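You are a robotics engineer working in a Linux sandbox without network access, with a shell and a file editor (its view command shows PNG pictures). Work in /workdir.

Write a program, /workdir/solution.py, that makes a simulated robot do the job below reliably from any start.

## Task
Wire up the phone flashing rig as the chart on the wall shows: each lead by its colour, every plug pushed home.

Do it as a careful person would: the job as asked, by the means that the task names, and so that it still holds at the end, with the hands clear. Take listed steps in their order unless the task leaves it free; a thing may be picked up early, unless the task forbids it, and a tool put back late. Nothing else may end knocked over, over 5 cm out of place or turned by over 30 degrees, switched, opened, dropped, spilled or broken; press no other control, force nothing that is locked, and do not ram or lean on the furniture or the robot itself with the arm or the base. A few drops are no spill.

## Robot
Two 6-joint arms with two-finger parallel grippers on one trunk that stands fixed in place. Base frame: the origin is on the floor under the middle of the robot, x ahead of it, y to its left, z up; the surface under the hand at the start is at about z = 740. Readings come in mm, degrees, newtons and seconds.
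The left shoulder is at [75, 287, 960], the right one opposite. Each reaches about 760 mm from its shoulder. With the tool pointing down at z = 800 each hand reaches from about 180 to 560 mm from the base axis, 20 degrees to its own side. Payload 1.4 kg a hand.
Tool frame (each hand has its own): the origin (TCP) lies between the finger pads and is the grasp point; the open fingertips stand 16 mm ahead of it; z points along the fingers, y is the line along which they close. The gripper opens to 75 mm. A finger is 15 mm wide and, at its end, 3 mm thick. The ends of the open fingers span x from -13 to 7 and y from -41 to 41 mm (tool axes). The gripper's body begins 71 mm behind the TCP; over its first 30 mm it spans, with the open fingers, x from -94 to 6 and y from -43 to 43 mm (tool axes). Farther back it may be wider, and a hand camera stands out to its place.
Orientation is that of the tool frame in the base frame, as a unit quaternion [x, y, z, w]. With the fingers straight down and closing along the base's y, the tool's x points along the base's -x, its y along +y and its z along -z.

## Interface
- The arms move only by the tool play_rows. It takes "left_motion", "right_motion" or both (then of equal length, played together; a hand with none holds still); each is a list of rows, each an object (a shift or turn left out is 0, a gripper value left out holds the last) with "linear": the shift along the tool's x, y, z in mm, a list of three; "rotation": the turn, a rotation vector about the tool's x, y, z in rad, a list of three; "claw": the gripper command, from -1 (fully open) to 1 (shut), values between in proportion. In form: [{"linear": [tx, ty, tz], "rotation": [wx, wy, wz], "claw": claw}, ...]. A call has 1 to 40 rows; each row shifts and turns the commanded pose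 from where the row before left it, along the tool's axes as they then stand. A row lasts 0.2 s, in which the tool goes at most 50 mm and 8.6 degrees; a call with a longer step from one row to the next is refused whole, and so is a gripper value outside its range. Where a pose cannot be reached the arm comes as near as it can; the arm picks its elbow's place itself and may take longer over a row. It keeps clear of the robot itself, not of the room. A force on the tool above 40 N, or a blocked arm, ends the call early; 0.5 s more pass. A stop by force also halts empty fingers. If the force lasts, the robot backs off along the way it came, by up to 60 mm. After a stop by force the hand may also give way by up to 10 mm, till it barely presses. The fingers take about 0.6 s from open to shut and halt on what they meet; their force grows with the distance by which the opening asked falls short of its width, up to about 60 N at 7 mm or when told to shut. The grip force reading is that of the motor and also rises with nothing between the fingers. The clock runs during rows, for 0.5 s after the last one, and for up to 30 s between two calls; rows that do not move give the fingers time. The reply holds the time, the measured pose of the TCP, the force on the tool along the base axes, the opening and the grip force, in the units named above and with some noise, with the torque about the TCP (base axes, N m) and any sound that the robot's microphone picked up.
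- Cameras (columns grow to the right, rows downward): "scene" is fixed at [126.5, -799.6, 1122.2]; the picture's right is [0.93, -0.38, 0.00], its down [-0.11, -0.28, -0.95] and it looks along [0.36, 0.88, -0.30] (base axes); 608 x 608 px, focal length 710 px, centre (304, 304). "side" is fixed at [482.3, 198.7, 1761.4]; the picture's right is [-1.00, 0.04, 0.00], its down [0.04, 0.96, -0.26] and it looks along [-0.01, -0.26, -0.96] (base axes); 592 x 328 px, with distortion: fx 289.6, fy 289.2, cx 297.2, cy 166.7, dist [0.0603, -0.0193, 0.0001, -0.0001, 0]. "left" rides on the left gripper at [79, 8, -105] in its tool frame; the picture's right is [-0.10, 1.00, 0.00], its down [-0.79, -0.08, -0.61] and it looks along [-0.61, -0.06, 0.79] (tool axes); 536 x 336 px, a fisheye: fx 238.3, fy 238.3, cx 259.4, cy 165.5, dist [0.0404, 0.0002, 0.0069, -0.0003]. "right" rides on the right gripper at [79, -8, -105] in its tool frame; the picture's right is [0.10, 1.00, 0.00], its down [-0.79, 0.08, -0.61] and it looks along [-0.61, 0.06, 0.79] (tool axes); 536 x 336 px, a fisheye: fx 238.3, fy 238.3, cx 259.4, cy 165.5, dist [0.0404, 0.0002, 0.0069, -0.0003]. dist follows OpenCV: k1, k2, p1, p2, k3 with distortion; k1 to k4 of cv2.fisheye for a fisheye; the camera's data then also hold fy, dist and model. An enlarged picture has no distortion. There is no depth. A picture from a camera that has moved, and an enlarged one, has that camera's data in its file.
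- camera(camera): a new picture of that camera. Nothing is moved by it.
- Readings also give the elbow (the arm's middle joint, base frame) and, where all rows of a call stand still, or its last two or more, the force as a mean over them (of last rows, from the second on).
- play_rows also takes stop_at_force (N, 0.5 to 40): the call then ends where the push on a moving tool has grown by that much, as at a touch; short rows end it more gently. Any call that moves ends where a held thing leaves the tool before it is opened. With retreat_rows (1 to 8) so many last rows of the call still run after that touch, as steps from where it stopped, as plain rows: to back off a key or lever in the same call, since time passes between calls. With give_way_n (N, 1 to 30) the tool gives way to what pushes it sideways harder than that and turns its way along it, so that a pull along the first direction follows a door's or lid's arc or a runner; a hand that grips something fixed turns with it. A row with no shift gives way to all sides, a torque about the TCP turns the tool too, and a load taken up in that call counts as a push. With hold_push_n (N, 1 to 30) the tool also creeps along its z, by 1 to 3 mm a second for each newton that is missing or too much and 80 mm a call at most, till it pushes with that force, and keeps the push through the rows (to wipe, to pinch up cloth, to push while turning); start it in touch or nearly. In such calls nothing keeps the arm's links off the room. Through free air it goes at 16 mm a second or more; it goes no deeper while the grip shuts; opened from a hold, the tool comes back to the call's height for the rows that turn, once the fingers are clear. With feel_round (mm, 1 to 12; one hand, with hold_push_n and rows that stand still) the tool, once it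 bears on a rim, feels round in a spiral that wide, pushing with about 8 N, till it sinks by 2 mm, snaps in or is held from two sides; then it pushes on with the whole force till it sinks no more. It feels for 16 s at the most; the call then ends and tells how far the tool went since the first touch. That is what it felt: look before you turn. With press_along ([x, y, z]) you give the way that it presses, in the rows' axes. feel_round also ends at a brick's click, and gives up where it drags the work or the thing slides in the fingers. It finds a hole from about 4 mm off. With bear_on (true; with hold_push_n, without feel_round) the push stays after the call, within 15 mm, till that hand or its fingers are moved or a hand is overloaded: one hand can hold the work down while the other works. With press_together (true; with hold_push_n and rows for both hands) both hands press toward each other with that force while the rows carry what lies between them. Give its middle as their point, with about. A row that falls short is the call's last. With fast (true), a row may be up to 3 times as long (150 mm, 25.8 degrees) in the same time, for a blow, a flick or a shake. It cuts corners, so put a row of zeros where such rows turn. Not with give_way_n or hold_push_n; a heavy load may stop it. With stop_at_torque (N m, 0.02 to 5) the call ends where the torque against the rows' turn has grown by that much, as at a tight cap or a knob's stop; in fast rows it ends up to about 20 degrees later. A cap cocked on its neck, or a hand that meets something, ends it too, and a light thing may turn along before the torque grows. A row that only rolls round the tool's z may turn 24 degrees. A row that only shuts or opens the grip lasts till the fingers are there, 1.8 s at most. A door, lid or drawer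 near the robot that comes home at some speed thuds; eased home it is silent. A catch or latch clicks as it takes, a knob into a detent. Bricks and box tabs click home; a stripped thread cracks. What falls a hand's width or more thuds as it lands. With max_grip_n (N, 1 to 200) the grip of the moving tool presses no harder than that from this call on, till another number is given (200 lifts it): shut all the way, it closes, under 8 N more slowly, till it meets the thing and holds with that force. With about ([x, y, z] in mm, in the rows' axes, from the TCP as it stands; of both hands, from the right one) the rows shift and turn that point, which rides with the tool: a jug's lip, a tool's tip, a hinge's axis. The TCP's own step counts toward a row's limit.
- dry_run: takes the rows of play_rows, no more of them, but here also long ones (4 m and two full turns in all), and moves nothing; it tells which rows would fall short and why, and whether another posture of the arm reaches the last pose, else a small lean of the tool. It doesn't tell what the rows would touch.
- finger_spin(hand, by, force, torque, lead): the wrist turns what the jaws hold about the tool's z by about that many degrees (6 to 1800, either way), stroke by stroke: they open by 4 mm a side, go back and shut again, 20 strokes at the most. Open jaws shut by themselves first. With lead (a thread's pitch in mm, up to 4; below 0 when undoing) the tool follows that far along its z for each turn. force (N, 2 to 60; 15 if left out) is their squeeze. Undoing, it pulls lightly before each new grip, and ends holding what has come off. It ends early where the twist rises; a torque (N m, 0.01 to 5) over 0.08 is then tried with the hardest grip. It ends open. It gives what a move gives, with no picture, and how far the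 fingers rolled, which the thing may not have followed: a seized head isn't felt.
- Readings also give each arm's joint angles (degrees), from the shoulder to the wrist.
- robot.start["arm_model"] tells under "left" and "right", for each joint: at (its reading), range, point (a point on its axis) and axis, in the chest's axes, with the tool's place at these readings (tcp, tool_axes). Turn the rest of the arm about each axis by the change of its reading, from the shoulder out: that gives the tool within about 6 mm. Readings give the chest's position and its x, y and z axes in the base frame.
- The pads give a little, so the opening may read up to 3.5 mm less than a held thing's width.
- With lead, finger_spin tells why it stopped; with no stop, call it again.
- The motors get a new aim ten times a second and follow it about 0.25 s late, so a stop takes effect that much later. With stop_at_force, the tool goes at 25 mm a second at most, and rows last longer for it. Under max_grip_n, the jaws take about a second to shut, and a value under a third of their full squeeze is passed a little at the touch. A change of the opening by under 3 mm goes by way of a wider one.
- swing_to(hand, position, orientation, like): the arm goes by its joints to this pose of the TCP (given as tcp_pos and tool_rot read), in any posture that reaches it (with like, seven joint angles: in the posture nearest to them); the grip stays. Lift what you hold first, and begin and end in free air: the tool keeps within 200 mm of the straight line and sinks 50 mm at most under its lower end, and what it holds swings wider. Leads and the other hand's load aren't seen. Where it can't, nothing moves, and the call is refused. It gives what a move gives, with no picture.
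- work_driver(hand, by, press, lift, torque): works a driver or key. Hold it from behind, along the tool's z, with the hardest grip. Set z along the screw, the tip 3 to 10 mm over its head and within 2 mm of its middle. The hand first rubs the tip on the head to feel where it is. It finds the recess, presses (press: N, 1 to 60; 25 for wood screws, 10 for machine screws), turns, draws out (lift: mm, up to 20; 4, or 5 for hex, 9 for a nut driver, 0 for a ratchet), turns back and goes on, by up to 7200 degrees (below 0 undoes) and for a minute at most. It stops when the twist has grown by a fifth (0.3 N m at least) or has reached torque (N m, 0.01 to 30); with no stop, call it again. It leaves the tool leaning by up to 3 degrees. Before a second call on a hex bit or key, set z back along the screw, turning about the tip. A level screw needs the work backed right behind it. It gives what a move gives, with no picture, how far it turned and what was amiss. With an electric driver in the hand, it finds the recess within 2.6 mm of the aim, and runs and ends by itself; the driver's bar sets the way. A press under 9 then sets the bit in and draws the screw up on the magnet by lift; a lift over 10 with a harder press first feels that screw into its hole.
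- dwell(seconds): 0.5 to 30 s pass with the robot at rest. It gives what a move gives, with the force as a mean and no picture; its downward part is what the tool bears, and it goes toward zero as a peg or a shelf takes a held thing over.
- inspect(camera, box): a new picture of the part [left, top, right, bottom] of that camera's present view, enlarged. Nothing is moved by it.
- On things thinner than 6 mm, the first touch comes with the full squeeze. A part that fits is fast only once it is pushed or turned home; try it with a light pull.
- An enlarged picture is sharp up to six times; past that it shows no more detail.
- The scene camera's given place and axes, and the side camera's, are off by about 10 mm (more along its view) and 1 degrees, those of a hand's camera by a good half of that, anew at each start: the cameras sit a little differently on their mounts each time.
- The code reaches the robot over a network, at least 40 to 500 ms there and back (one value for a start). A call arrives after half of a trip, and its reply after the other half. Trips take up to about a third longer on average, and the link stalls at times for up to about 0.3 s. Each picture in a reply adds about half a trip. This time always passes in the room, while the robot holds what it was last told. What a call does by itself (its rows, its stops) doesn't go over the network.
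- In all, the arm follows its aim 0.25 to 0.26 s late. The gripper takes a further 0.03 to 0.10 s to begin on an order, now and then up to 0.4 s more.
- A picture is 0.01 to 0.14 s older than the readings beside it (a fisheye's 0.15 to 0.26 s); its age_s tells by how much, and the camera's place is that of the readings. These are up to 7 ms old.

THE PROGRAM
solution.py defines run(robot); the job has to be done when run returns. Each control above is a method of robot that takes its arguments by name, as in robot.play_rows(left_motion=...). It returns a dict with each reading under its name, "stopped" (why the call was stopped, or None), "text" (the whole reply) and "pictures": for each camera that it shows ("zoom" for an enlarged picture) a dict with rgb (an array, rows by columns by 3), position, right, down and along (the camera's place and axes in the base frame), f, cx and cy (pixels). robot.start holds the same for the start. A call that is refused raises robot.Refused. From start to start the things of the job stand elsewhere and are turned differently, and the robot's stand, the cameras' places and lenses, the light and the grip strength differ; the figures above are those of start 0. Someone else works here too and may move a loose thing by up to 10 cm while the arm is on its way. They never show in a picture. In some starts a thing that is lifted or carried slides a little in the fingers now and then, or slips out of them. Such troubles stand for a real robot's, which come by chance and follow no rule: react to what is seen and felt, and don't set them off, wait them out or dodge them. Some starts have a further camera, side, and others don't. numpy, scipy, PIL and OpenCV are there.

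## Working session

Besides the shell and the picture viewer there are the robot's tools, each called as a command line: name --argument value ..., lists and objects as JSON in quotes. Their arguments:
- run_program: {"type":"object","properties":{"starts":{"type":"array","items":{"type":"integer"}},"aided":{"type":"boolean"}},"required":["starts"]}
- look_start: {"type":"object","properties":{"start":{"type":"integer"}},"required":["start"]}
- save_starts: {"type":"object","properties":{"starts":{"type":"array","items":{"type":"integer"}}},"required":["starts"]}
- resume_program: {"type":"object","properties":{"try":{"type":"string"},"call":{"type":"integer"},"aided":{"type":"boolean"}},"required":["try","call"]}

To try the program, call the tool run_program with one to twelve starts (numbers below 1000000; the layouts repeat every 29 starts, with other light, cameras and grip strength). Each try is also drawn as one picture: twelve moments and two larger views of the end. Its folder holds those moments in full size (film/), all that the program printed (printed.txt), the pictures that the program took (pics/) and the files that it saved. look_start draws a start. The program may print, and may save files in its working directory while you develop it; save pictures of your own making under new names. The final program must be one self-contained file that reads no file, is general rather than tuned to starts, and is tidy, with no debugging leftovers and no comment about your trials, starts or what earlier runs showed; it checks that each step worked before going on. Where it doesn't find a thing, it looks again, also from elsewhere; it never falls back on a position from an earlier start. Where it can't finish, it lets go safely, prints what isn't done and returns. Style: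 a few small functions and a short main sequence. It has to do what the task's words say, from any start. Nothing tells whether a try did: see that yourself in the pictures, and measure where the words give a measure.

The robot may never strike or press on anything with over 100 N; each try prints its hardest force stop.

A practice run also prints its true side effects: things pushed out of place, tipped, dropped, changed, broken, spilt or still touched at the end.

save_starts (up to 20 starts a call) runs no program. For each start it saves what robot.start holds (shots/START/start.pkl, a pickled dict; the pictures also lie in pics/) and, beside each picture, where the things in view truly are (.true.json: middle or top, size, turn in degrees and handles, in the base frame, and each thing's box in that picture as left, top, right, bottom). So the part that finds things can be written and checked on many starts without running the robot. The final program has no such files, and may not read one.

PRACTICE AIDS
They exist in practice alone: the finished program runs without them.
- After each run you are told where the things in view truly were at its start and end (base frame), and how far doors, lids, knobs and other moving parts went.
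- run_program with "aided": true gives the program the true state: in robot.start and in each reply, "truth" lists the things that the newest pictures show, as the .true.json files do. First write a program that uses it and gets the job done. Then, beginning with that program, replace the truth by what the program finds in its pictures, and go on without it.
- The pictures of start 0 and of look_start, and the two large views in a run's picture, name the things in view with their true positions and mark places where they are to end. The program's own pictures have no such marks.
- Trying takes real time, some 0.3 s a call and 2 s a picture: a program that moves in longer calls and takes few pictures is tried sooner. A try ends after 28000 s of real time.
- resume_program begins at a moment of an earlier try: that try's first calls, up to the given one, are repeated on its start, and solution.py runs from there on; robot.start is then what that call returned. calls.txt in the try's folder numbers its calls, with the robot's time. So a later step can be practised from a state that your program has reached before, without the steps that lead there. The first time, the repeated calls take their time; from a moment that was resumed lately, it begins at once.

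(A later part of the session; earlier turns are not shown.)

run_program --starts '[0,1,6,7,12,15,20,26,3,4,19,25]'

```text
start 0: the program ran to its end; ended at 1510 s after 921 calls; force stops 0; side effects: none; picture: runs/021_start0/film.png
truly, at the start (base frame, mm): red lead middle [422.0, 3.0, 743.0]; red plug middle [410.0, 248.0, 745.0], turned 2.0 degrees; red plug middle [437.0, -243.0, 745.0], turned -179.0 degrees; orange lead middle [330.0, 87.0, 742.0]; orange plug middle [336.0, 334.0, 745.0], turned -1.0 degrees; orange plug middle [328.0, -160.0, 745.0], turned 179.0 degrees; white lead middle [404.0, -100.0, 742.0]; white plug middle [426.0, 145.0, 745.0], turned -9.0 degrees; white plug middle [394.0, -345.0, 744.0], turned 178.0 degrees; green lead middle [304.0, -5.0, 743.0]; green plug middle [338.0, 238.0, 746.0], turned -13.0 degrees; green plug middle [279.0, -251.0, 745.0], turned 174.0 degrees; phone cradle middle [546.0, -128.0, 776.0], turned -86.0 degrees; bench supply middle [559.0, 35.0, 795.0], turned -90.0 degrees; flashing unit middle [550.0, -313.0, 783.0], turned -107.0 degrees; current meter middle [560.0, 186.0, 788.0], turned -86.0 degrees
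truly, at the end (base frame, mm): red lead middle [354.0, 143.0, 755.0]; red plug middle [484.0, 213.0, 776.0], turned -87.0 degrees; red plug middle [475.0, 71.0, 776.0], turned -90.0 degrees; orange lead middle [349.0, 20.0, 756.0]; orange plug middle [488.0, 149.0, 776.0], turned -87.0 degrees; orange plug middle [381.0, -116.0, 750.0], turned -99.0 degrees; white lead middle [364.0, -120.0, 757.0]; white plug middle [473.0, -3.0, 776.0], turned -84.0 degrees; white plug middle [487.0, -258.0, 776.0], turned -107.0 degrees; green lead middle [342.0, -225.0, 762.0]; green plug middle [462.0, -155.0, 802.0], turned -87.0 degrees; green plug middle [468.0, -324.0, 776.0], turned -106.0 degrees; flashing unit middle [550.0, -313.0, 782.0], turned -107.0 degrees; current meter middle [561.0, 186.0, 788.0], turned -87.0 degrees; phone cradle middle [546.0, -128.0, 776.0], turned -86.0 degrees; bench supply middle [559.0, 35.0, 795.0], turned -90.0 degrees
Stopped: dev time limit
Not done: orange lead to cradle BATTERY.

start 1: the program ran to its end; ended at 1505 s after 1055 calls; force stops 0; side effects: none; picture: runs/021_start1/film.png
truly, at the start (base frame, mm): red lead middle [441.0, 160.0, 742.0]; red plug middle [468.0, 396.0, 745.0], turned -24.0 degrees; red plug middle [450.0, -84.0, 745.0], turned 177.0 degrees; orange lead middle [419.0, 31.0, 744.0]; orange plug middle [481.0, 266.0, 745.0], turned -3.0 degrees; orange plug middle [363.0, -203.0, 745.0], turned 178.0 degrees; white lead middle [432.0, -79.0, 742.0]; white plug middle [402.0, 165.0, 745.0], turned 5.0 degrees; white plug middle [457.0, -323.0, 744.0], turned -172.0 degrees; green lead middle [289.0, -26.0, 742.0]; green plug middle [313.0, 218.0, 744.0], turned -6.0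 degrees; green plug middle [265.0, -272.0, 745.0], turned 174.0 degrees; bench supply middle [559.0, 85.0, 795.0], turned -90.0 degrees; current meter middle [563.0, 257.0, 788.0], turned -94.0 degrees; phone cradle middle [559.0, -90.0, 776.0], turned -90.0 degrees; flashing unit middle [562.0, -255.0, 783.0], turned -95.0 degrees
truly, at the end (base frame, mm): red lead middle [399.0, 148.0, 756.0]; red plug middle [491.0, 294.0, 776.0], turned -93.0 degrees; red plug middle [473.0, 120.0, 775.0], turned -88.0 degrees; orange lead middle [364.0, 59.0, 751.0]; orange plug middle [486.0, 230.0, 776.0], turned -92.0 degrees; orange plug middle [384.0, -144.0, 748.0], turned -132.0 degrees; white lead middle [371.0, -77.0, 754.0]; white plug middle [473.0, 49.0, 777.0], turned -89.0 degrees; white plug middle [489.0, -215.0, 775.0], turned -95.0 degrees; green lead middle [369.0, -162.0, 764.0]; green plug middle [474.0, -114.0, 803.0], turned -90.0 degrees; green plug middle [485.0, -283.0, 776.0], turned -95.0 degrees; current meter middle [563.0, 257.0, 788.0], turned -94.0 degrees; flashing unit middle [562.0, -255.0, 783.0], turned -95.0 degrees; bench supply middle [559.0, 85.0, 795.0], turned -90.0 degrees; phone cradle middle [559.0, -91.0, 776.0], turned -90.0 degrees
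Stopped: dev time limit
Not done: green lead to cradle PHONE, orange lead to cradle BATTERY.

start 6: the program ran to its end; ended at 1510 s after 917 calls; force stops 1, the hardest at 40 N; side effects: none; picture: runs/021_start6/film.png
truly, at the start (base frame, mm): red lead middle [518.0, 62.0, 742.0]; red plug middle [552.0, 306.0, 745.0], turned -8.0 degrees; red plug middle [495.0, -183.0, 745.0], turned 175.0 degrees; orange lead middle [437.0, -61.0, 743.0]; orange plug middle [476.0, 180.0, 745.0], turned 2.0 degrees; orange plug middle [421.0, -299.0, 745.0], turned -168.0 degrees; white lead middle [458.0, -151.0, 743.0]; white plug middle [480.0, 86.0, 747.0], turned -24.0 degrees; white plug middle [497.0, -389.0, 744.0], turned -174.0 degrees; green lead middle [372.0, -162.0, 742.0]; green plug middle [308.0, 74.0, 744.0], turned 15.0 degrees; green plug middle [437.0, -400.0, 745.0], turned -165.0 degrees; phone cradle middle [594.0, -188.0, 776.0], turned -91.0 degrees; flashing unit middle [592.0, -351.0, 783.0], turned -85.0 degrees; bench supply middle [598.0, -12.0, 795.0], turned -81.0 degrees
truly, at the end (base frame, mm): red lead middle [403.0, 99.0, 759.0]; red plug middle [544.0, 186.0, 776.0], turned -89.0 degrees; red plug middle [509.0, 12.0, 776.0], turned -85.0 degrees; orange lead middle [424.0, -46.0, 748.0]; orange plug middle [491.0, 147.0, 746.0], turned -49.0 degrees; orange plug middle [511.0, -149.0, 767.0], turned -91.0 degrees; white lead middle [410.0, -190.0, 755.0]; white plug middle [519.0, -59.0, 776.0], turned -84.0 degrees; white plug middle [513.0, -324.0, 776.0], turned -85.0 degrees; green lead middle [420.0, -250.0, 762.0]; green plug middle [507.0, -206.0, 802.0], turned -95.0 degrees; green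 plug middle [520.0, -391.0, 776.0], turned -88.0 degrees; flashing unit middle [592.0, -351.0, 782.0], turned -85.0 degrees; phone cradle middle [595.0, -187.0, 776.0], turned -91.0 degrees; current meter middle [620.0, 155.0, 788.0], turned -90.0 degrees
Stopped: dev time limit
Not done: orange lead to meter OUT.

start 7: the program ran to its end; ended at 1509 s after 944 calls; force stops 0; side effects: none; picture: runs/021_start7/film.png
truly, at the start (base frame, mm): red lead middle [480.0, -18.0, 743.0]; red plug middle [491.0, 228.0, 746.0], turned -2.0 degrees; red plug middle [444.0, -261.0, 746.0], turned 164.0 degrees; orange lead middle [423.0, 59.0, 743.0]; orange plug middle [407.0, 303.0, 745.0], turned -5.0 degrees; orange plug middle [487.0, -178.0, 746.0], turned -158.0 degrees; white lead middle [462.0, -92.0, 742.0]; white plug middle [452.0, 153.0, 745.0], turned 4.0 degrees; white plug middle [485.0, -334.0, 744.0], turned -179.0 degrees; green lead middle [370.0, -102.0, 743.0]; green plug middle [458.0, 121.0, 750.0], turned -37.0 degrees; green plug middle [329.0, -344.0, 745.0], turned 170.0 degrees; bench supply middle [591.0, 42.0, 795.0], turned -80.0 degrees; phone cradle middle [600.0, -146.0, 776.0], turned -90.0 degrees; current meter middle [619.0, 205.0, 788.0], turned -90.0 degrees; flashing unit middle [596.0, -320.0, 783.0], turned -97.0 degrees
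truly, at the end (base frame, mm): red lead middle [391.0, 134.0, 757.0]; red plug middle [512.0, 209.0, 776.0], turned -78.0 degrees; red plug middle [505.0, 56.0, 776.0], turned -78.0 degrees; orange lead middle [417.0, 1.0, 756.0]; orange plug middle [529.0, 147.0, 776.0], turned -79.0 degrees; orange plug middle [516.0, -109.0, 766.0], turned -90.0 degrees; white lead middle [406.0, -143.0, 758.0]; white plug middle [515.0, -14.0, 777.0], turned -83.0 degrees; white plug middle [526.0, -280.0, 776.0], turned -96.0 degrees; green lead middle [395.0, -251.0, 763.0]; green plug middle [515.0, -167.0, 803.0], turned -90.0 degrees; green plug middle [521.0, -348.0, 776.0], turned -95.0 degrees; flashing unit middle [598.0, -322.0, 782.0], turned -96.0 degrees; current meter middle [595.0, 194.0, 788.0], turned -78.0 degrees; phone cradle middle [601.0, -146.0, 776.0], turned -90.0 degrees
Stopped: dev time limit
Not done: white lead to supply USB.

start 12: the program ran to its end; ended at 810 s after 550 calls; force stops 1, the hardest at 40 N; side effects: none; picture: runs/021_start12/film.png
truly, at the start (base frame, mm): red lead middle [447.0, 67.0, 743.0]; red plug middle [430.0, 311.0, 746.0], turned 2.0 degrees; red plug middle [440.0, -176.0, 746.0], turned 169.0 degrees; orange lead middle [332.0, 74.0, 742.0]; orange plug middle [300.0, 318.0, 745.0], turned 8.0 degrees; orange plug middle [366.0, -171.0, 745.0], turned -172.0 degrees; white lead middle [441.0, -80.0, 743.0]; white plug middle [374.0, 154.0, 745.0], turned 27.0 degrees; white plug middle [465.0, -323.0, 744.0], turned -176.0 degrees; green lead middle [376.0, -21.0, 744.0]; green plug middle [422.0, 199.0, 744.0], turned -28.0 degrees; green plug middle [428.0, -251.0, 745.0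], turned -168.0 degrees; bench supply middle [541.0, 88.0, 795.0], turned -93.0 degrees; current meter middle [537.0, 253.0, 788.0], turned -82.0 degrees; flashing unit middle [556.0, -252.0, 783.0], turned -85.0 degrees; phone cradle middle [547.0, -99.0, 776.0], turned -90.0 degrees
truly, at the end (base frame, mm): red lead middle [333.0, 204.0, 755.0]; red plug middle [460.0, 277.0, 775.0], turned -83.0 degrees; red plug middle [458.0, 128.0, 776.0], turned -93.0 degrees; orange lead middle [353.0, 75.0, 754.0]; orange plug middle [468.0, 213.0, 776.0], turned -84.0 degrees; orange plug middle [463.0, -61.0, 767.0], turned -94.0 degrees; white lead middle [353.0, -89.0, 760.0]; white plug middle [453.0, 54.0, 776.0], turned -88.0 degrees; white plug middle [477.0, -223.0, 776.0], turned -89.0 degrees; green lead middle [353.0, -201.0, 762.0]; green plug middle [461.0, -119.0, 803.0], turned -92.0 degrees; green plug middle [485.0, -293.0, 776.0], turned -85.0 degrees; current meter middle [538.0, 254.0, 788.0], turned -83.0 degrees; flashing unit middle [556.0, -252.0, 782.0], turned -85.0 degrees; bench supply middle [541.0, 88.0, 795.0], turned -93.0 degrees; phone cradle middle [547.0, -99.0, 776.0], turned -90.0 degrees
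All four leads are plugged in as the chart shows.

start 15: the program ran to its end; ended at 1406 s after 886 calls; force stops 0; side effects: none; picture: runs/021_start15/film.png
truly, at the start (base frame, mm): red lead middle [452.0, 119.0, 742.0]; red plug middle [465.0, 366.0, 745.0], turned -4.0 degrees; red plug middle [462.0, -126.0, 745.0], turned -169.0 degrees; orange lead middle [370.0, 51.0, 742.0]; orange plug middle [381.0, 297.0, 745.0], turned -2.0 degrees; orange plug middle [363.0, -196.0, 745.0], turned 178.0 degrees; white lead middle [427.0, -33.0, 742.0]; white plug middle [423.0, 214.0, 745.0], turned 1.0 degrees; white plug middle [430.0, -278.0, 744.0], turned -179.0 degrees; green lead middle [298.0, -1.0, 742.0]; green plug middle [315.0, 244.0, 744.0], turned -4.0 degrees; green plug middle [282.0, -247.0, 745.0], turned 176.0 degrees; bench supply middle [550.0, 86.0, 795.0], turned -87.0 degrees; current meter middle [568.0, 245.0, 788.0], turned -88.0 degrees; flashing unit middle [539.0, -256.0, 783.0], turned -91.0 degrees; phone cradle middle [549.0, -95.0, 776.0], turned -97.0 degrees
truly, at the end (base frame, mm): red lead middle [355.0, 203.0, 755.0]; red plug middle [492.0, 274.0, 776.0], turned -88.0 degrees; red plug middle [465.0, 118.0, 776.0], turned -88.0 degrees; orange lead middle [369.0, 83.0, 754.0]; orange plug middle [495.0, 211.0, 776.0], turned -89.0 degrees; orange plug middle [469.0, -48.0, 767.0], turned -99.0 degrees; white lead middle [351.0, -89.0, 755.0]; white plug middle [467.0, 45.0, 776.0], turned -83.0 degrees; white plug middle [464.0, -220.0, 776.0], turned -91.0 degrees; green lead middle [379.0, -135.0, 761.0]; green plug middle [461.0, -104.0, 802.0], turned -103.0 degrees; green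 plug middle [463.0, -288.0, 776.0], turned -94.0 degrees; flashing unit middle [539.0, -256.0, 782.0], turned -91.0 degrees; current meter middle [568.0, 245.0, 788.0], turned -88.0 degrees; phone cradle middle [549.0, -95.0, 776.0], turned -97.0 degrees; bench supply middle [551.0, 86.0, 795.0], turned -87.0 degrees
Not done: red lead to meter IN.

start 20: the program ran to its end; ended at 1510 s after 987 calls; force stops 0; side effects: none; picture: runs/021_start20/film.png
truly, at the start (base frame, mm): red lead middle [431.0, 80.0, 742.0]; red plug middle [436.0, 326.0, 745.0], turned -1.0 degrees; red plug middle [435.0, -167.0, 745.0], turned -175.0 degrees; orange lead middle [352.0, -12.0, 742.0]; orange plug middle [405.0, 228.0, 745.0], turned -13.0 degrees; orange plug middle [304.0, -255.0, 745.0], turned 168.0 degrees; white lead middle [422.0, -105.0, 743.0]; white plug middle [414.0, 141.0, 747.0], turned -3.0 degrees; white plug middle [448.0, -348.0, 744.0], turned -173.0 degrees; green lead middle [258.0, -25.0, 742.0]; green plug middle [276.0, 219.0, 744.0], turned -4.0 degrees; green plug middle [239.0, -271.0, 745.0], turned 176.0 degrees; bench supply middle [545.0, 48.0, 795.0], turned -84.0 degrees; phone cradle middle [559.0, -140.0, 776.0], turned -90.0 degrees; flashing unit middle [541.0, -310.0, 783.0], turned -88.0 degrees; current meter middle [555.0, 208.0, 788.0], turned -83.0 degrees
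truly, at the end (base frame, mm): red lead middle [327.0, 137.0, 755.0]; red plug middle [422.0, 204.0, 776.0], turned -74.0 degrees; red plug middle [457.0, 75.0, 776.0], turned -84.0 degrees; orange lead middle [263.0, 41.0, 749.0]; orange plug middle [445.0, 144.0, 776.0], turned -73.0 degrees; orange plug middle [263.0, -148.0, 746.0], turned -149.0 degrees; white lead middle [358.0, -145.0, 756.0]; white plug middle [464.0, 3.0, 776.0], turned -82.0 degrees; white plug middle [474.0, -277.0, 776.0], turned -88.0 degrees; green lead middle [354.0, -252.0, 765.0]; green plug middle [473.0, -162.0, 803.0], turned -89.0 degrees; green plug middle [478.0, -345.0, 776.0], turned -88.0 degrees; flashing unit middle [551.0, -308.0, 783.0], turned -88.0 degrees; current meter middle [506.0, 197.0, 788.0], turned -72.0 degrees; phone cradle middle [559.0, -140.0, 776.0], turned -90.0 degrees; bench supply middle [545.0, 48.0, 795.0], turned -84.0 degrees
Stopped: dev time limit
Not done: red lead to meter IN, orange lead to cradle BATTERY.

start 26: the program ran to its end; ended at 1508 s after 952 calls; force stops 0; side effects: fl green lead is still touched; picture: runs/021_start26/film.png
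truly, at the start (base frame, mm): red lead middle [480.0, 167.0, 742.0]; red plug middle [473.0, 413.0, 745.0], turned 2.0 degrees; red plug middle [487.0, -80.0, 745.0], turned -178.0 degrees; orange lead middle [373.0, 202.0, 743.0]; orange plug middle [402.0, 446.0, 745.0], turned 0.0 degrees; orange plug middle [343.0, -43.0, 745.0], turned 173.0 degrees; white lead middle [402.0, 135.0, 743.0]; white plug middle [358.0, 374.0, 745.0], turned 10.0 degrees; white plug middle [457.0, -99.0, 746.0], turned -174.0 degrees; green lead middle [435.0, 18.0, 743.0]; green plug middle [405.0, 257.0, 744.0], turned 21.0 degrees; green plug middle [460.0, -227.0, 745.0], turned -173.0 degrees; bench supply middle [601.0, 181.0, 795.0], turned -96.0 degrees; current meter middle [590.0, 343.0, 788.0], turned -85.0 degrees; flashing unit middle [582.0, -145.0, 783.0], turned -86.0 degrees; phone cradle middle [594.0, 10.0, 776.0], turned -90.0 degrees
truly, at the end (base frame, mm): red lead middle [392.0, 295.0, 754.0]; red plug middle [514.0, 368.0, 776.0], turned -85.0 degrees; red plug middle [521.0, 225.0, 776.0], turned -96.0 degrees; orange lead middle [377.0, 129.0, 748.0]; orange plug middle [400.0, 342.0, 746.0], turned -13.0 degrees; orange plug middle [510.0, 46.0, 766.0], turned -91.0 degrees; white lead middle [360.0, 55.0, 749.0]; white plug middle [513.0, 154.0, 776.0], turned -97.0 degrees; white plug middle [433.0, -90.0, 744.0], turned -97.0 degrees; green lead middle [367.0, -318.0, 823.0]; green plug middle [395.0, -387.0, 935.0], turned 128.0 degrees; green plug middle [510.0, -185.0, 776.0], turned -85.0 degrees; current meter middle [591.0, 343.0, 788.0], turned -85.0 degrees; bench supply middle [601.0, 181.0, 795.0], turned -96.0 degrees; flashing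 unit middle [582.0, -145.0, 783.0], turned -86.0 degrees
Stopped: dev time limit
Not done: red lead to meter IN, white lead to flasher POWER, green lead to cradle PHONE, orange lead to meter OUT.

start 3: the program ran to its end; ended at 1510 s after 953 calls; force stops 1, the hardest at 40 N; side effects: none; picture: runs/021_start3/film.png
truly, at the start (base frame, mm): red lead middle [447.0, -13.0, 742.0]; red plug middle [458.0, 234.0, 745.0], turned -3.0 degrees; red plug middle [436.0, -259.0, 745.0], turned 177.0 degrees; orange lead middle [358.0, -76.0, 742.0]; orange plug middle [332.0, 169.0, 745.0], turned 6.0 degrees; orange plug middle [384.0, -321.0, 745.0], turned -174.0 degrees; white lead middle [414.0, -191.0, 742.0]; white plug middle [405.0, 56.0, 745.0], turned 2.0 degrees; white plug middle [422.0, -436.0, 744.0], turned -178.0 degrees; green lead middle [354.0, -207.0, 742.0]; green plug middle [317.0, 35.0, 744.0], turned 14.0 degrees; green plug middle [376.0, -453.0, 745.0], turned -176.0 degrees; phone cradle middle [554.0, -179.0, 776.0], turned -86.0 degrees; bench supply middle [547.0, -19.0, 795.0], turned -95.0 degrees; current meter middle [552.0, 148.0, 788.0], turned -79.0 degrees; flashing unit middle [538.0, -339.0, 783.0], turned -100.0 degrees
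truly, at the end (base frame, mm): red lead middle [375.0, -42.0, 759.0]; red plug middle [466.0, 23.0, 777.0], turned -93.0 degrees; red plug middle [409.0, 8.0, 746.0], turned 133.0 degrees; orange lead middle [282.0, -55.0, 752.0]; orange plug middle [261.0, 137.0, 746.0], turned -34.0 degrees; orange plug middle [468.0, -149.0, 766.0], turned -86.0 degrees; white lead middle [347.0, -164.0, 756.0]; white plug middle [459.0, -48.0, 776.0], turned -93.0 degrees; white plug middle [469.0, -292.0, 776.0], turned -102.0 degrees; green lead middle [362.0, -225.0, 769.0]; green plug middle [470.0, -207.0, 803.0], turned -87.0 degrees; green plug middle [458.0, -359.0, 776.0], turned -101.0 degrees; flashing unit middle [538.0, -339.0, 783.0], turned -100.0 degrees; phone cradle middle [554.0, -179.0, 776.0], turned -86.0 degrees; current meter middle [553.0, 149.0, 788.0], turned -80.0 degrees; bench supply middle [547.0, -19.0, 795.0], turned -95.0 degrees
Stopped: dev time limit
Not done: red lead to meter IN, orange lead to meter OUT.

start 4: the program ran to its end; ended at 1508 s after 943 calls; force stops 0; side effects: none; picture: runs/021_start4/film.png
truly, at the start (base frame, mm): red lead middle [435.0, 156.0, 743.0]; red plug middle [443.0, 403.0, 745.0], turned 0.0 degrees; red plug middle [440.0, -90.0, 746.0], turned -174.0 degrees; orange lead middle [325.0, 39.0, 742.0]; orange plug middle [347.0, 285.0, 745.0], turned -5.0 degrees; orange plug middle [305.0, -207.0, 745.0], turned 175.0 degrees; white lead middle [417.0, 7.0, 742.0]; white plug middle [412.0, 254.0, 745.0], turned 1.0 degrees; white plug middle [420.0, -238.0, 744.0], turned -179.0 degrees; green lead middle [437.0, -121.0, 742.0]; green plug middle [457.0, 123.0, 744.0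], turned -2.0 degrees; green plug middle [417.0, -366.0, 745.0], turned 176.0 degrees; phone cradle middle [552.0, -75.0, 776.0], turned -83.0 degrees; flashing unit middle [539.0, -250.0, 783.0], turned -94.0 degrees; bench supply middle [559.0, 85.0, 795.0], turned -90.0 degrees; current meter middle [552.0, 251.0, 788.0], turned -85.0 degrees
truly, at the end (base frame, mm): red lead middle [352.0, 194.0, 755.0]; red plug middle [481.0, 265.0, 776.0], turned -80.0 degrees; red plug middle [474.0, 121.0, 776.0], turned -89.0 degrees; orange lead middle [364.0, 34.0, 753.0]; orange plug middle [493.0, 202.0, 776.0], turned -80.0 degrees; orange plug middle [395.0, -148.0, 747.0], turned -117.0 degrees; white lead middle [347.0, -52.0, 753.0]; white plug middle [473.0, 49.0, 776.0], turned -91.0 degrees; white plug middle [454.0, -196.0, 746.0], turned -119.0 degrees; green lead middle [357.0, -165.0, 765.0]; green plug middle [469.0, -107.0, 803.0], turned -86.0 degrees; green plug middle [468.0, -283.0, 776.0], turned -91.0 degrees; flashing unit middle [543.0, -251.0, 782.0], turned -91.0 degrees; current meter middle [560.0, 247.0, 788.0], turned -80.0 degrees; bench supply middle [559.0, 85.0, 795.0], turned -90.0 degrees; phone cradle middle [552.0, -75.0, 776.0], turned -83.0 degrees
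Stopped: dev time limit
Not done: orange lead to cradle BATTERY.

start 19: the program ran to its end; ended at 1432 s after 911 calls; force stops 1, the hardest at 40 N; side effects: none; picture: runs/021_start19/film.png
truly, at the start (base frame, mm): red lead middle [429.0, 150.0, 743.0]; red plug middle [428.0, 394.0, 745.0], turned -7.0 degrees; red plug middle [438.0, -95.0, 745.0], turned 178.0 degrees; orange lead middle [380.0, 123.0, 742.0]; orange plug middle [397.0, 369.0, 745.0], turned -4.0 degrees; orange plug middle [366.0, -123.0, 745.0], turned 176.0 degrees; white lead middle [434.0, 70.0, 742.0]; white plug middle [477.0, 312.0, 745.0], turned -17.0 degrees; white plug middle [420.0, -173.0, 744.0], turned 177.0 degrees; green lead middle [346.0, 52.0, 742.0]; green plug middle [362.0, 297.0, 744.0], turned -4.0 degrees; green plug middle [329.0, -194.0, 745.0], turned 176.0 degrees; bench supply middle [539.0, 83.0, 795.0], turned -88.0 degrees; current meter middle [569.0, 255.0, 788.0], turned -90.0 degrees; phone cradle middle [554.0, -95.0, 776.0], turned -87.0 degrees; flashing unit middle [547.0, -259.0, 783.0], turned -85.0 degrees
truly, at the end (base frame, mm): red lead middle [332.0, 176.0, 755.0]; red plug middle [458.0, 270.0, 775.0], turned -77.0 degrees; red plug middle [454.0, 117.0, 776.0], turned -89.0 degrees; orange lead middle [358.0, 62.0, 754.0]; orange plug middle [472.0, 209.0, 776.0], turned -79.0 degrees; orange plug middle [468.0, -62.0, 767.0], turned -90.0 degrees; white lead middle [350.0, -102.0, 759.0]; white plug middle [455.0, 44.0, 776.0], turned -85.0 degrees; white plug middle [468.0, -231.0, 776.0], turned -88.0 degrees; green lead middle [351.0, -214.0, 764.0]; green plug middle [469.0, -121.0, 803.0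], turned -87.0 degrees; green plug middle [476.0, -300.0, 776.0], turned -85.0 degrees; current meter middle [539.0, 254.0, 788.0], turned -79.0 degrees; flashing unit middle [547.0, -259.0, 783.0], turned -85.0 degrees; bench supply middle [539.0, 83.0, 795.0], turned -88.0 degrees; phone cradle middle [554.0, -95.0, 776.0], turned -87.0 degrees
Not done: red lead to meter IN, orange lead to meter OUT.

start 25: the program ran to its end; ended at 1506 s after 1027 calls; force stops 0; side effects: none; picture: runs/021_start25/film.png
truly, at the start (base frame, mm): red lead middle [455.0, 185.0, 742.0]; red plug middle [445.0, 432.0, 745.0], turned 3.0 degrees; red plug middle [466.0, -61.0, 745.0], turned -178.0 degrees; orange lead middle [372.0, 139.0, 742.0]; orange plug middle [375.0, 386.0, 745.0], turned 0.0 degrees; orange plug middle [372.0, -108.0, 745.0], turned 180.0 degrees; white lead middle [432.0, 3.0, 742.0]; white plug middle [416.0, 249.0, 745.0], turned 4.0 degrees; white plug middle [447.0, -242.0, 744.0], turned -176.0 degrees; green lead middle [299.0, 37.0, 742.0]; green plug middle [287.0, 281.0, 744.0], turned 3.0 degrees; green plug middle [310.0, -210.0, 745.0], turned -177.0 degrees; flashing unit middle [545.0, -191.0, 783.0], turned -85.0 degrees; phone cradle middle [559.0, -40.0, 776.0], turned -90.0 degrees; bench supply middle [548.0, 136.0, 795.0], turned -89.0 degrees; current meter middle [544.0, 290.0, 788.0], turned -87.0 degrees
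truly, at the end (base frame, mm): red lead middle [343.0, 240.0, 753.0]; red plug middle [468.0, 318.0, 776.0], turned -87.0 degrees; red plug middle [464.0, 171.0, 776.0], turned -89.0 degrees; orange lead middle [359.0, 111.0, 755.0]; orange plug middle [472.0, 253.0, 776.0], turned -86.0 degrees; orange plug middle [475.0, -4.0, 766.0], turned -92.0 degrees; white lead middle [324.0, -95.0, 749.0]; white plug middle [343.0, 107.0, 747.0], turned -22.0 degrees; white plug middle [465.0, -166.0, 775.0], turned -81.0 degrees; green lead middle [352.0, -152.0, 765.0]; green plug middle [474.0, -62.0, 802.0], turned -90.0 degrees; green plug middle [474.0, -232.0, 776.0], turned -83.0 degrees; current meter middle [544.0, 290.0, 788.0], turned -87.0 degrees; flashing unit middle [545.0, -191.0, 783.0], turned -84.0 degrees; bench supply middle [548.0, 136.0, 795.0], turned -89.0 degrees; phone cradle middle [560.0, -40.0, 776.0], turned -90.0 degrees
Stopped: dev time limit
Not done: white lead to supply USB.
```

```bash
cd /workdir; cat > tools/story.py <<'E'
import sys,glob,re
for d in sorted(glob.glob(f'/workdir/runs/{sys.argv[1]}_*'),key=lambda d:int(d.split('start')[-1])):
    out=[]
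    for l in open(d+'/notes.txt'):
        l=re.sub(r'\[(cp)?\d+( \w+)?\] ','',l)
        if '=====' in l: out.append('| '+l.split(' t=')[0].split()[-1]+'@'+l.split(' t=')[1].split('.')[0])
        elif l.startswith('TROUBLE'): out.append('!'+l[8:].strip().replace('the ','').replace('fingers did not shut on plug as they should','gap')[:28])
        elif l.startswith('relay'): out.append('relay'+('B' if float(l.split()[2])>5 else 'L'))
        elif l.startswith('no relay'): out.append('norelay')
        elif l.startswith('felt'): out.append('s' if 'snap' in l else 'SANK' if 'sank' in l else 'F')
        elif l.startswith('press') and 'True' in l: out.append('s'+l.split()[1])
        elif l.startswith('tow'): out.append('t')
        elif l.startswith('reseat'): out.append('reseat')
        elif l.startswith('refound'): out.append('refound')
        elif l.startswith('HEARD') and 'snap' not in l: out.append(l.split(None,2)[2].strip().upper())
        elif l.startswith('STOP') and 'limit' in l: out.append('40N')
    print('##',d.split('start')[-1],' '.join(out))
E
python3 tools/story.py 021
```

```text
## 0 | IN@133 s | DC@202 s | POWER@272 s | USB@349 SANK s10 | DATA@433 s | PHONE@521 s | OUT@617 s | BATTERY@690 t t t !lead is caught | BATTERY@754 relayL t t t !lead is caught | BATTERY@856 relayL !plug no longer shows where i | check@920 | BATTERY@1012 relayL t t t !lead is caught | BATTERY@1118 relayB !plug no longer shows where i | BATTERY@1181 relayB !plug no longer shows where i | check@1244 | BATTERY@1336 relayB !plug no longer shows where i | BATTERY@1406 relayB !plug no longer shows where i | BATTERY@1467 relayB
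## 1 | IN@124 s | DC@184 s | POWER@252 s | USB@324 t t t !lead is caught | USB@377 t t t !lead is caught | USB@429 relayL t t t !lead is caught | DATA@519 s | PHONE@590 s | OUT@676 !plug no longer shows where i | OUT@701 relayL s | BATTERY@796 t t t !lead is caught | BATTERY@852 relayB t t t !lead is caught | BATTERY@941 relayL t t t !lead is caught | check@1027 reseat | USB@1125 relayL t t t !lead is caught | USB@1217 relayL t t t !lead is caught | USB@1299 relayL t s | BATTERY@1405 relayB t t t !lead is caught | BATTERY@1494 relayL
## 3 | IN@139 t t t !lead is caught | IN@196 relayL t t t !lead is caught | IN@235 !its plug was not found | DC@293 THUD t !plug slipped | DC@378 norelay !its plug lies out of reach | DC@394 relayL !plug no longer shows where i | POWER@446 s | USB@517 s | DATA@591 s | PHONE@663 s | OUT@732 t t t !lead is caught | OUT@792 t t t !lead is caught | OUT@850 relayL 40N !right hand was stopped: stop | BATTERY@888 s | check@953 | IN@1013 !its plug was not found | IN@1066 !its plug was not found | IN@1112 !its plug was not found | DC@1159 relayL s | OUT@1263 relayL t t t !lead is caught | OUT@1366 relayL t t t !lead is caught | OUT@1471 relayL
## 4 | IN@130 s | DC@199 s | POWER@269 s | USB@346 s | DATA@423 F s | PHONE@539 s | OUT@605 !plug no longer shows where i | OUT@643 relayL t t t !lead is caught | OUT@695 relayL t t SANK | BATTERY@842 t t t !lead is caught | BATTERY@905 relayL !its plug was not found | BATTERY@1001 !its plug was not found | check@1047 reseat s16 | BATTERY@1154 relayL t t t !lead is caught | BATTERY@1279 relayL t t t !lead is caught | BATTERY@1375 relayL POP !its plug was not found | check@1486
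## 6 | IN@134 s | DC@213 t t t !lead is caught | DC@275 t t t t !lead is caught | DC@332 relayL t t t !lead is caught | POWER@428 s | USB@500 t s | DATA@579 s | PHONE@658 t t t t !lead is caught | PHONE@722 relayB F s | OUT@864 relayB t t t !lead is caught | OUT@910 F !plug has turned in fingers | OUT@1027 relayL t t t !lead is caught | BATTERY@1066 t t t !lead is caught | BATTERY@1121 s | check@1193 | DC@1274 relayL 40N !left hand was stopped: stopp | DC@1317 relayL t t s | OUT@1431 relayL
## 7 | IN@131 s | DC@203 t t t !lead is caught | DC@269 relayL t t t t !lead is caught | DC@358 relayL s | POWER@464 s | USB@537 F SANK | DATA@670 F F !plug would not go in | DATA@827 relayL s | PHONE@928 s | OUT@997 t t t !lead is caught | OUT@1053 !plug no longer shows where i | OUT@1073 relayL refound s | BATTERY@1183 t t t !lead is caught | BATTERY@1244 t t t !lead is caught | BATTERY@1297 relayL t F s | check@1435
## 12 | IN@125 s | DC@192 s | POWER@260 s | USB@335 s | DATA@408 s | PHONE@477 s | OUT@561 40N s | BATTERY@627 s | check@706
## 15 | IN@134 s | DC@210 s | POWER@291 s | USB@369 SANK s16 | DATA@457 s | PHONE@537 s | OUT@623 s | BATTERY@696 t t t !lead is caught | BATTERY@756 s | check@824 | IN@937 !its plug was not found | IN@983 !its plug was not found | IN@1026 !its plug was not found | check@1069 | IN@1163 !its plug was not found | IN@1213 !its plug was not found | IN@1258 !its plug was not found | check@1304
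## 19 | IN@137 s | DC@205 s | POWER@280 relayB t t t !lead is caught | POWER@325 s | USB@397 s | DATA@485 relayL s | PHONE@602 s | OUT@698 s | BATTERY@771 s | check@847 | IN@957 !its plug was not found | IN@1008 !its plug was not found | IN@1054 relayL t t t !lead is caught | check@1083 | IN@1174 !its plug was not found | IN@1225 relayL !left hand is held back | IN@1275 relayL 40N !left hand was stopped: stopp | check@1331
## 20 | IN@128 s | DC@192 s | POWER@265 s | USB@337 s | DATA@405 s | PHONE@483 s | OUT@563 t t t !lead is caught | OUT@624 refound s | BATTERY@689 t t t !lead is caught | BATTERY@755 relayL t t t !lead is caught | BATTERY@854 relayL t t t !lead is caught | check@948 | IN@1031 !plug no longer shows where i | IN@1048 !plug no longer shows where i | IN@1066 relayL !plug no longer shows where i | BATTERY@1116 relayL t t t !lead is caught | BATTERY@1217 relayB t t t !lead is caught | BATTERY@1313 relayB t t t !lead is caught | check@1413 | IN@1486 relayL
## 25 | IN@125 s | DC@183 s | POWER@246 s | USB@316 t t t !lead is caught | USB@370 relayL t t t !lead is caught | USB@459 relayL t t t !lead is caught | DATA@547 s | PHONE@611 F F !plug would not go in | PHONE@772 relayB THUD s | OUT@875 s | BATTERY@940 F s | check@1045 | USB@1128 relayL t t t !lead is caught | USB@1221 relayL t t t !lead is caught | USB@1309 relayL !gap | check@1381 | USB@1462 relayB
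## 26 | IN@134 s | DC@205 s | POWER@273 !gap | POWER@317 t t t !lead is caught | POWER@374 relayL t t t t !lead is caught | USB@469 s | DATA@535 s | PHONE@608 t t t t t THUD !right hand was stopped: stop | PHONE@657 relayB !its plug was not found | PHONE@751 !its plug was not found | OUT@793 !its plug was not found | OUT@837 !its plug was not found | OUT@883 !its plug was not found | BATTERY@930 s | check@1007 | IN@1080 !its plug was not found | IN@1126 !its plug was not found | IN@1168 !its plug was not found | POWER@1211 relayL t t t !lead is caught | POWER@1305 relayL t t t !lead is caught | POWER@1404 relayB t t t !lead is caught | PHONE@1445 relayL
```

```bash
cd /workdir; cat > /tmp/t.py <<'E'
import sys,glob,re
for s in sys.argv[2:]:
    d=f'/workdir/runs/{sys.argv[1]}_start{s}'
    n=0
    for l in open(d+'/notes.txt'):
        l=re.sub(r'\[(cp)?\d+( \w+)?\] ','',l)
        if '=====' in l: lab=l.split(' t=')[0].split()[-1]; way=''
        if l.startswith('way'): way=l[4:].strip()
        if l.startswith('STOP'): st=l
        if l.startswith('tow'):
            n+=1
            if n<=int(7): print(s,lab,way[:9],re.sub(r'\s+',' ',l[4:]),'|',st[5:].strip().replace('stopped in ','').replace('the ','')[:75])
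E
python3 /tmp/t.py 021 0 1 3 4 6 7 15 20 25 26
```

```text
0 BATTERY ('left',  [342.2 -99.8 890.5] [388.3 -96. 890. ] [1.3, -1.0, 0.5]  | 432 row 6 (left hand): force on tool changed by as much as was asked; comma
0 BATTERY ('left',  [344.6 -96.5 888.3] [388.3 -96. 890. ] [0.4, 0.2, 0.5]  | 433 row 2 (left hand): force on tool changed by as much as was asked; comma
0 BATTERY ('left',  [346.1 -95.6 886.2] [388.3 -96. 890. ] [0.2, -0.1, 0.1]  | 434 row 2 (left hand): force on tool changed by as much as was asked; comma
0 BATTERY ('left',  [360.1 -98.5 891.5] [388.3 -96. 890. ] [0.1, -0.7, -0.5]  | 494 row 9 (left hand): force on tool changed by as much as was asked; comma
0 BATTERY ('left',  [360.1 -97.4 889.2] [388.3 -96. 890. ] [1.0, -1.2, 0.6]  | 495 row 2 (left hand): force on tool changed by as much as was asked; comma
0 BATTERY ('left',  [361.3 -96.3 888.4] [388.3 -96. 890. ] [0.2, -2.7, 0.0]  | 496 row 2 (left hand): force on tool changed by as much as was asked; comma
0 BATTERY ('left',  [365.1 -96.5 890.2] [388.4 -94.4 890. ] [1.3, -2.3, 0.9]  | 666 row 11 (left hand): force on tool changed by as much as was asked; comm
1 USB ('right', [379.3 94.4 813.7] [337.8 57.1 890. ] [-2.2, -2.0, 0.0]  | 229 row 1 (right hand): force on tool changed by as much as was asked; comm
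1 USB ('right', [377.1 92.2 814.4] [337.8 57.1 890. ] [0.5, -0.9, -0.1]  | 230 row 1 (right hand): force on tool changed by as much as was asked; comm
1 USB ('right', [376. 89.9 814.5] [337.8 57.1 890. ] [-0.4, -0.9, -0.1]  | 231 row 1 (right hand): force on tool changed by as much as was asked; comm
1 USB ('right', [354.7 73.1 859.6] [333. 52.7 890. ] [0.1, -0.2, -0.3]  | 268 row 3 (right hand): force on tool changed by as much as was asked; comm
1 USB ('right', [352.1 70.4 862.8] [333. 52.7 890. ] [0.7, -0.1, 0.6]  | 269 row 1 (right hand): force on tool changed by as much as was asked; comm
1 USB ('right', [350.7 68.7 865.7] [333. 52.7 890. ] [0.0, -0.5, -0.6]  | 270 row 1 (right hand): force on tool changed by as much as was asked; comm
1 USB ('right', [352.9 76.8 881.3] [341.5 65.4 890. ] [-1.0, -0.4, -1.1]  | 332 row 4 (right hand): force on tool changed by as much as was asked; comm
3 IN ('right', [462.9 232.9 766.6] [463.9 232.2 825. ] [1.0, 0.7, 0.9]  | 74 row 1 (right hand): force on tool changed by as much as was asked; comma
3 IN ('right', [462.2 232.1 770.4] [463.9 232.2 825. ] [1.1, 2.0, 0.1]  | 75 row 1 (right hand): force on tool changed by as much as was asked; comma
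3 IN ('right', [462.5 232.4 770.8] [463.9 232.2 825. ] [6.6, 8.8, -1.9]  | 76 row 1 (right hand): force on tool changed by as much as was asked; comma
3 IN ('right', [452.7 184.6 765.1] [453.6 184.2 792. ] [-1.0, -1.3, 0.0]  | 109 row 1 (right hand): force on tool changed by as much as was asked; comm
3 IN ('right', [452. 183.6 766.3] [453.6 184.2 792. ] [-0.4, 0.1, 0.5]  | 110 row 1 (right hand): force on tool changed by as much as was asked; comm
3 IN ('right', [452.2 183.6 774. ] [453.6 184.2 792. ] [-1.0, -1.4, 0.5]  | 111 row 1 (right hand): force on tool changed by as much as was asked; comm
3 DC ('right', [344.9 -52.2 965.2] [340.9 -52.1 960.1] [1.2, 4.0, 0.7]  | 190 row 9 (right hand): force on tool changed by as much as was asked; comm
4 OUT ('left',  [347. 237. 760.] [347.4 237.6 788.8] [0.1, 0.2, 0.5]  | 409 row 1 (right hand): force on tool changed by as much as was asked; comm
4 OUT ('left',  [347.1 236.6 762.4] [347.4 237.6 788.8] [0.3, -0.9, 0.1]  | 410 row 1 (right hand): force on tool changed by as much as was asked; comm
4 OUT ('left',  [347.2 236.4 762.4] [347.4 237.6 788.8] [0.1, 0.1, -0.5]  | 411 row 1 (right hand): force on tool changed by as much as was asked; comm
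4 OUT ('left',  [342.6 216. 761. ] [344.1 218.1 788.6] [0.6, 0.2, 0.1]  | 444 row 2 (right hand): force on tool changed by as much as was asked; comm
4 OUT ('left',  [341.6 215.6 759.9] [344.1 218.1 788.6] [-0.6, -1.7, -0.1]  | 445 row 1 (right hand): force on tool changed by as much as was asked; comm
4 BATTERY ('left',  [390.9 -61.9 892.5] [404.6 -59.3 890. ] [1.4, -2.8, -0.2]  | 528 row 10 (left hand): force on tool changed by as much as was asked; comm
4 BATTERY ('left',  [391.1 -60.5 890.8] [404.6 -59.3 890. ] [1.5, -1.2, 0.0]  | 529 row 2 (left hand): force on tool changed by as much as was asked; comma
6 DC ('left',  [469.8 -96.2 809.9] [423. -58.1 890. ] [-1.2, -0.1, 0.2]  | 125 row 1 (left hand): force on tool changed by as much as was asked; comma
6 DC ('left',  [468.2 -95. 808.9] [423. -58.1 890. ] [-1.1, 2.0, -0.5]  | 126 row 1 (left hand): force on tool changed by as much as was asked; comma
6 DC ('left',  [467.3 -94. 809.8] [423. -58.1 890. ] [-1.9, 1.7, -0.1]  | 127 row 1 (left hand): force on tool changed by as much as was asked; comma
6 DC ('left',  [ 472.4 -100.8 770. ] [ 473.8 -102.3 819.3] [0.1, -0.5, -0.2]  | 160 row 1 (left hand): force on tool changed by as much as was asked; comma
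6 DC ('left',  [ 474.4 -100. 812.2] [427.2 -62.2 890. ] [0.2, 0.2, -0.3]  | 162 row 1 (left hand): force on tool changed by as much as was asked; comma
6 DC ('left',  [473. -97.6 811.5] [427.2 -62.2 890. ] [0.1, -0.4, 0.0]  | 163 row 1 (left hand): force on tool changed by as much as was asked; comma
6 DC ('left',  [471.7 -97.8 813.1] [427.2 -62.2 890. ] [-1.8, 1.0, -0.8]  | 164 row 1 (left hand): force on tool changed by as much as was asked; comma
7 DC ('left',  [ 436.3 -100.1 812.7] [409.4 -44.8 890. ] [-1.7, 1.1, 0.6]  | 127 row 1 (left hand): force on tool changed by as much as was asked; comma
7 DC ('left',  [435.4 -97.7 811.9] [409.4 -44.8 890. ] [0.8, 0.6, 0.0]  | 128 row 1 (left hand): force on tool changed by as much as was asked; comma
7 DC ('left',  [434.6 -95.1 812.9] [409.4 -44.8 890. ] [-0.2, 1.1, 0.3]  | 129 row 1 (left hand): force on tool changed by as much as was asked; comma
7 DC ('left',  [408.2 -98.4 760.9] [406. -98. 818.2] [1.4, -1.0, 0.9]  | 185 row 1 (left hand): force on tool changed by as much as was asked; comma
7 DC ('left',  [406.4 -92.8 818. ] [391.7 -36.9 890. ] [0.0, 0.9, 0.6]  | 187 row 1 (left hand): force on tool changed by as much as was asked; comma
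7 DC ('left',  [405.7 -90.3 820.9] [391.7 -36.9 890. ] [-1.1, 2.2, 0.6]  | 188 row 1 (left hand): force on tool changed by as much as was asked; comma
7 DC ('left',  [404.5 -88.4 823. ] [391.7 -36.9 890. ] [-1.1, 1.3, 0.5]  | 189 row 1 (left hand): force on tool changed by as much as was asked; comma
15 BATTERY ('left',  [348.3 -61.4 880.3] [340.9 -44. 890. ] [0.3, 0.1, -0.3]  | 425 row 4 (left hand): force on tool changed by as much as was asked; comma
15 BATTERY ('left',  [350.4 -55.6 886.7] [340.9 -44. 890. ] [0.7, -0.2, -1.0]  | 426 row 1 (left hand): force on tool changed by as much as was asked; comma
15 BATTERY ('left',  [349.8 -53. 889.7] [340.9 -44. 890. ] [0.6, -0.2, -0.9]  | 427 row 1 (left hand): force on tool changed by as much as was asked; comma
20 OUT ('left',  [414.1 216.7 817.5] [368.4 179.8 890. ] [0.2, 2.0, -0.2]  | 373 row 2 (left hand): force on tool changed by as much as was asked; comma
20 OUT ('left',  [416.2 215.6 822.2] [368.4 179.8 890. ] [0.8, 0.1, -1.3]  | 374 row 1 (left hand): force on tool changed by as much as was asked; comma
20 OUT ('left',  [417.2 213.6 825.5] [368.4 179.8 890. ] [0.5, 0.1, -0.5]  | 375 row 1 (left hand): force on tool changed by as much as was asked; comma
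20 BATTERY ('left',  [407.8 -98.3 892.7] [418.4 -95.4 890. ] [1.1, -2.3, 0.6]  | 465 row 8 (left hand): force on tool changed by as much as was asked; comma
20 BATTERY ('left',  [408.2 -97.1 890.7] [418.4 -95.4 890. ] [1.0, -2.9, -0.4]  | 466 row 2 (left hand): force on tool changed by as much as was asked; comma
20 BATTERY ('left',  [408.8 -96.2 890.3] [418.4 -95.4 890. ] [-0.2, -0.6, -0.1]  | 467 row 1 (left hand): force on tool changed by as much as was asked; comma
20 BATTERY ('left',  [393.6 -99.3 893.4] [418.4 -95.4 890. ] [-0.1, -2.0, -0.1]  | 526 row 10 (left hand): force on tool changed by as much as was asked; comm
25 USB ('right', [395.8 141.5 810.2] [345.4 105.7 890. ] [-0.2, -0.9, 0.2]  | 218 row 1 (right hand): force on tool changed by as much as was asked; comm
25 USB ('right', [393.7 140.1 809.8] [345.4 105.7 890. ] [-0.6, -1.2, -0.2]  | 219 row 1 (right hand): force on tool changed by as much as was asked; comm
25 USB ('right', [393.3 139.1 812.2] [345.4 105.7 890. ] [0.1, 0.7, -0.6]  | 220 row 1 (right hand): force on tool changed by as much as was asked; comm
25 USB ('right', [363.4 92.5 891.2] [401.3 93. 890. ] [1.5, 0.7, -0.6]  | 281 row 5 (right hand): force on tool changed by as much as was asked; comm
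25 USB ('right', [365.8 90.6 889.4] [401.3 93. 890. ] [0.5, 2.8, 1.0]  | 282 row 2 (right hand): force on tool changed by as much as was asked; comm
25 USB ('right', [367.1 88.9 887.4] [401.3 93. 890. ] [0.0, 1.6, 0.2]  | 283 row 2 (right hand): force on tool changed by as much as was asked; comm
25 USB ('right', [384.9 93.2 892.5] [401.3 93. 890. ] [0.9, 1.7, 0.1]  | 340 row 9 (right hand): force on tool changed by as much as was asked; comm
26 POWER ('left',  [455.2 -92.5 813.5] [ 401. -116.2 890. ] [0.2, 0.3, -0.1]  | 196 row 1 (left hand): force on tool changed by as much as was asked; comma
26 POWER ('left',  [453.1 -91.5 811.4] [ 401. -116.2 890. ] [-3.8, 2.1, -0.5]  | 197 row 1 (left hand): force on tool changed by as much as was asked; comma
26 POWER ('left',  [450.8 -91.3 811.1] [ 401. -116.2 890. ] [-1.4, 2.0, 0.6]  | 198 row 1 (left hand): force on tool changed by as much as was asked; comma
26 POWER ('left',  [495.3 -75.9 761.9] [497.4 -75.5 819.1] [-3.5, 3.7, 1.4]  | 256 row 1 (left hand): force on tool changed by as much as was asked; comma
26 POWER ('left',  [495.8 -74.9 817.6] [441.9 -97.6 890. ] [-0.5, 0.2, 0.5]  | 258 row 1 (left hand): force on tool changed by as much as was asked; comma
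26 POWER ('left',  [493.3 -75.6 816.9] [441.9 -97.6 890. ] [-1.0, 1.0, -1.4]  | 259 row 1 (left hand): force on tool changed by as much as was asked; comma
26 POWER ('left',  [492.2 -75.7 817.2] [441.9 -97.6 890. ] [-0.6, 1.0, -0.3]  | 260 row 1 (left hand): force on tool changed by as much as was asked; comma
```

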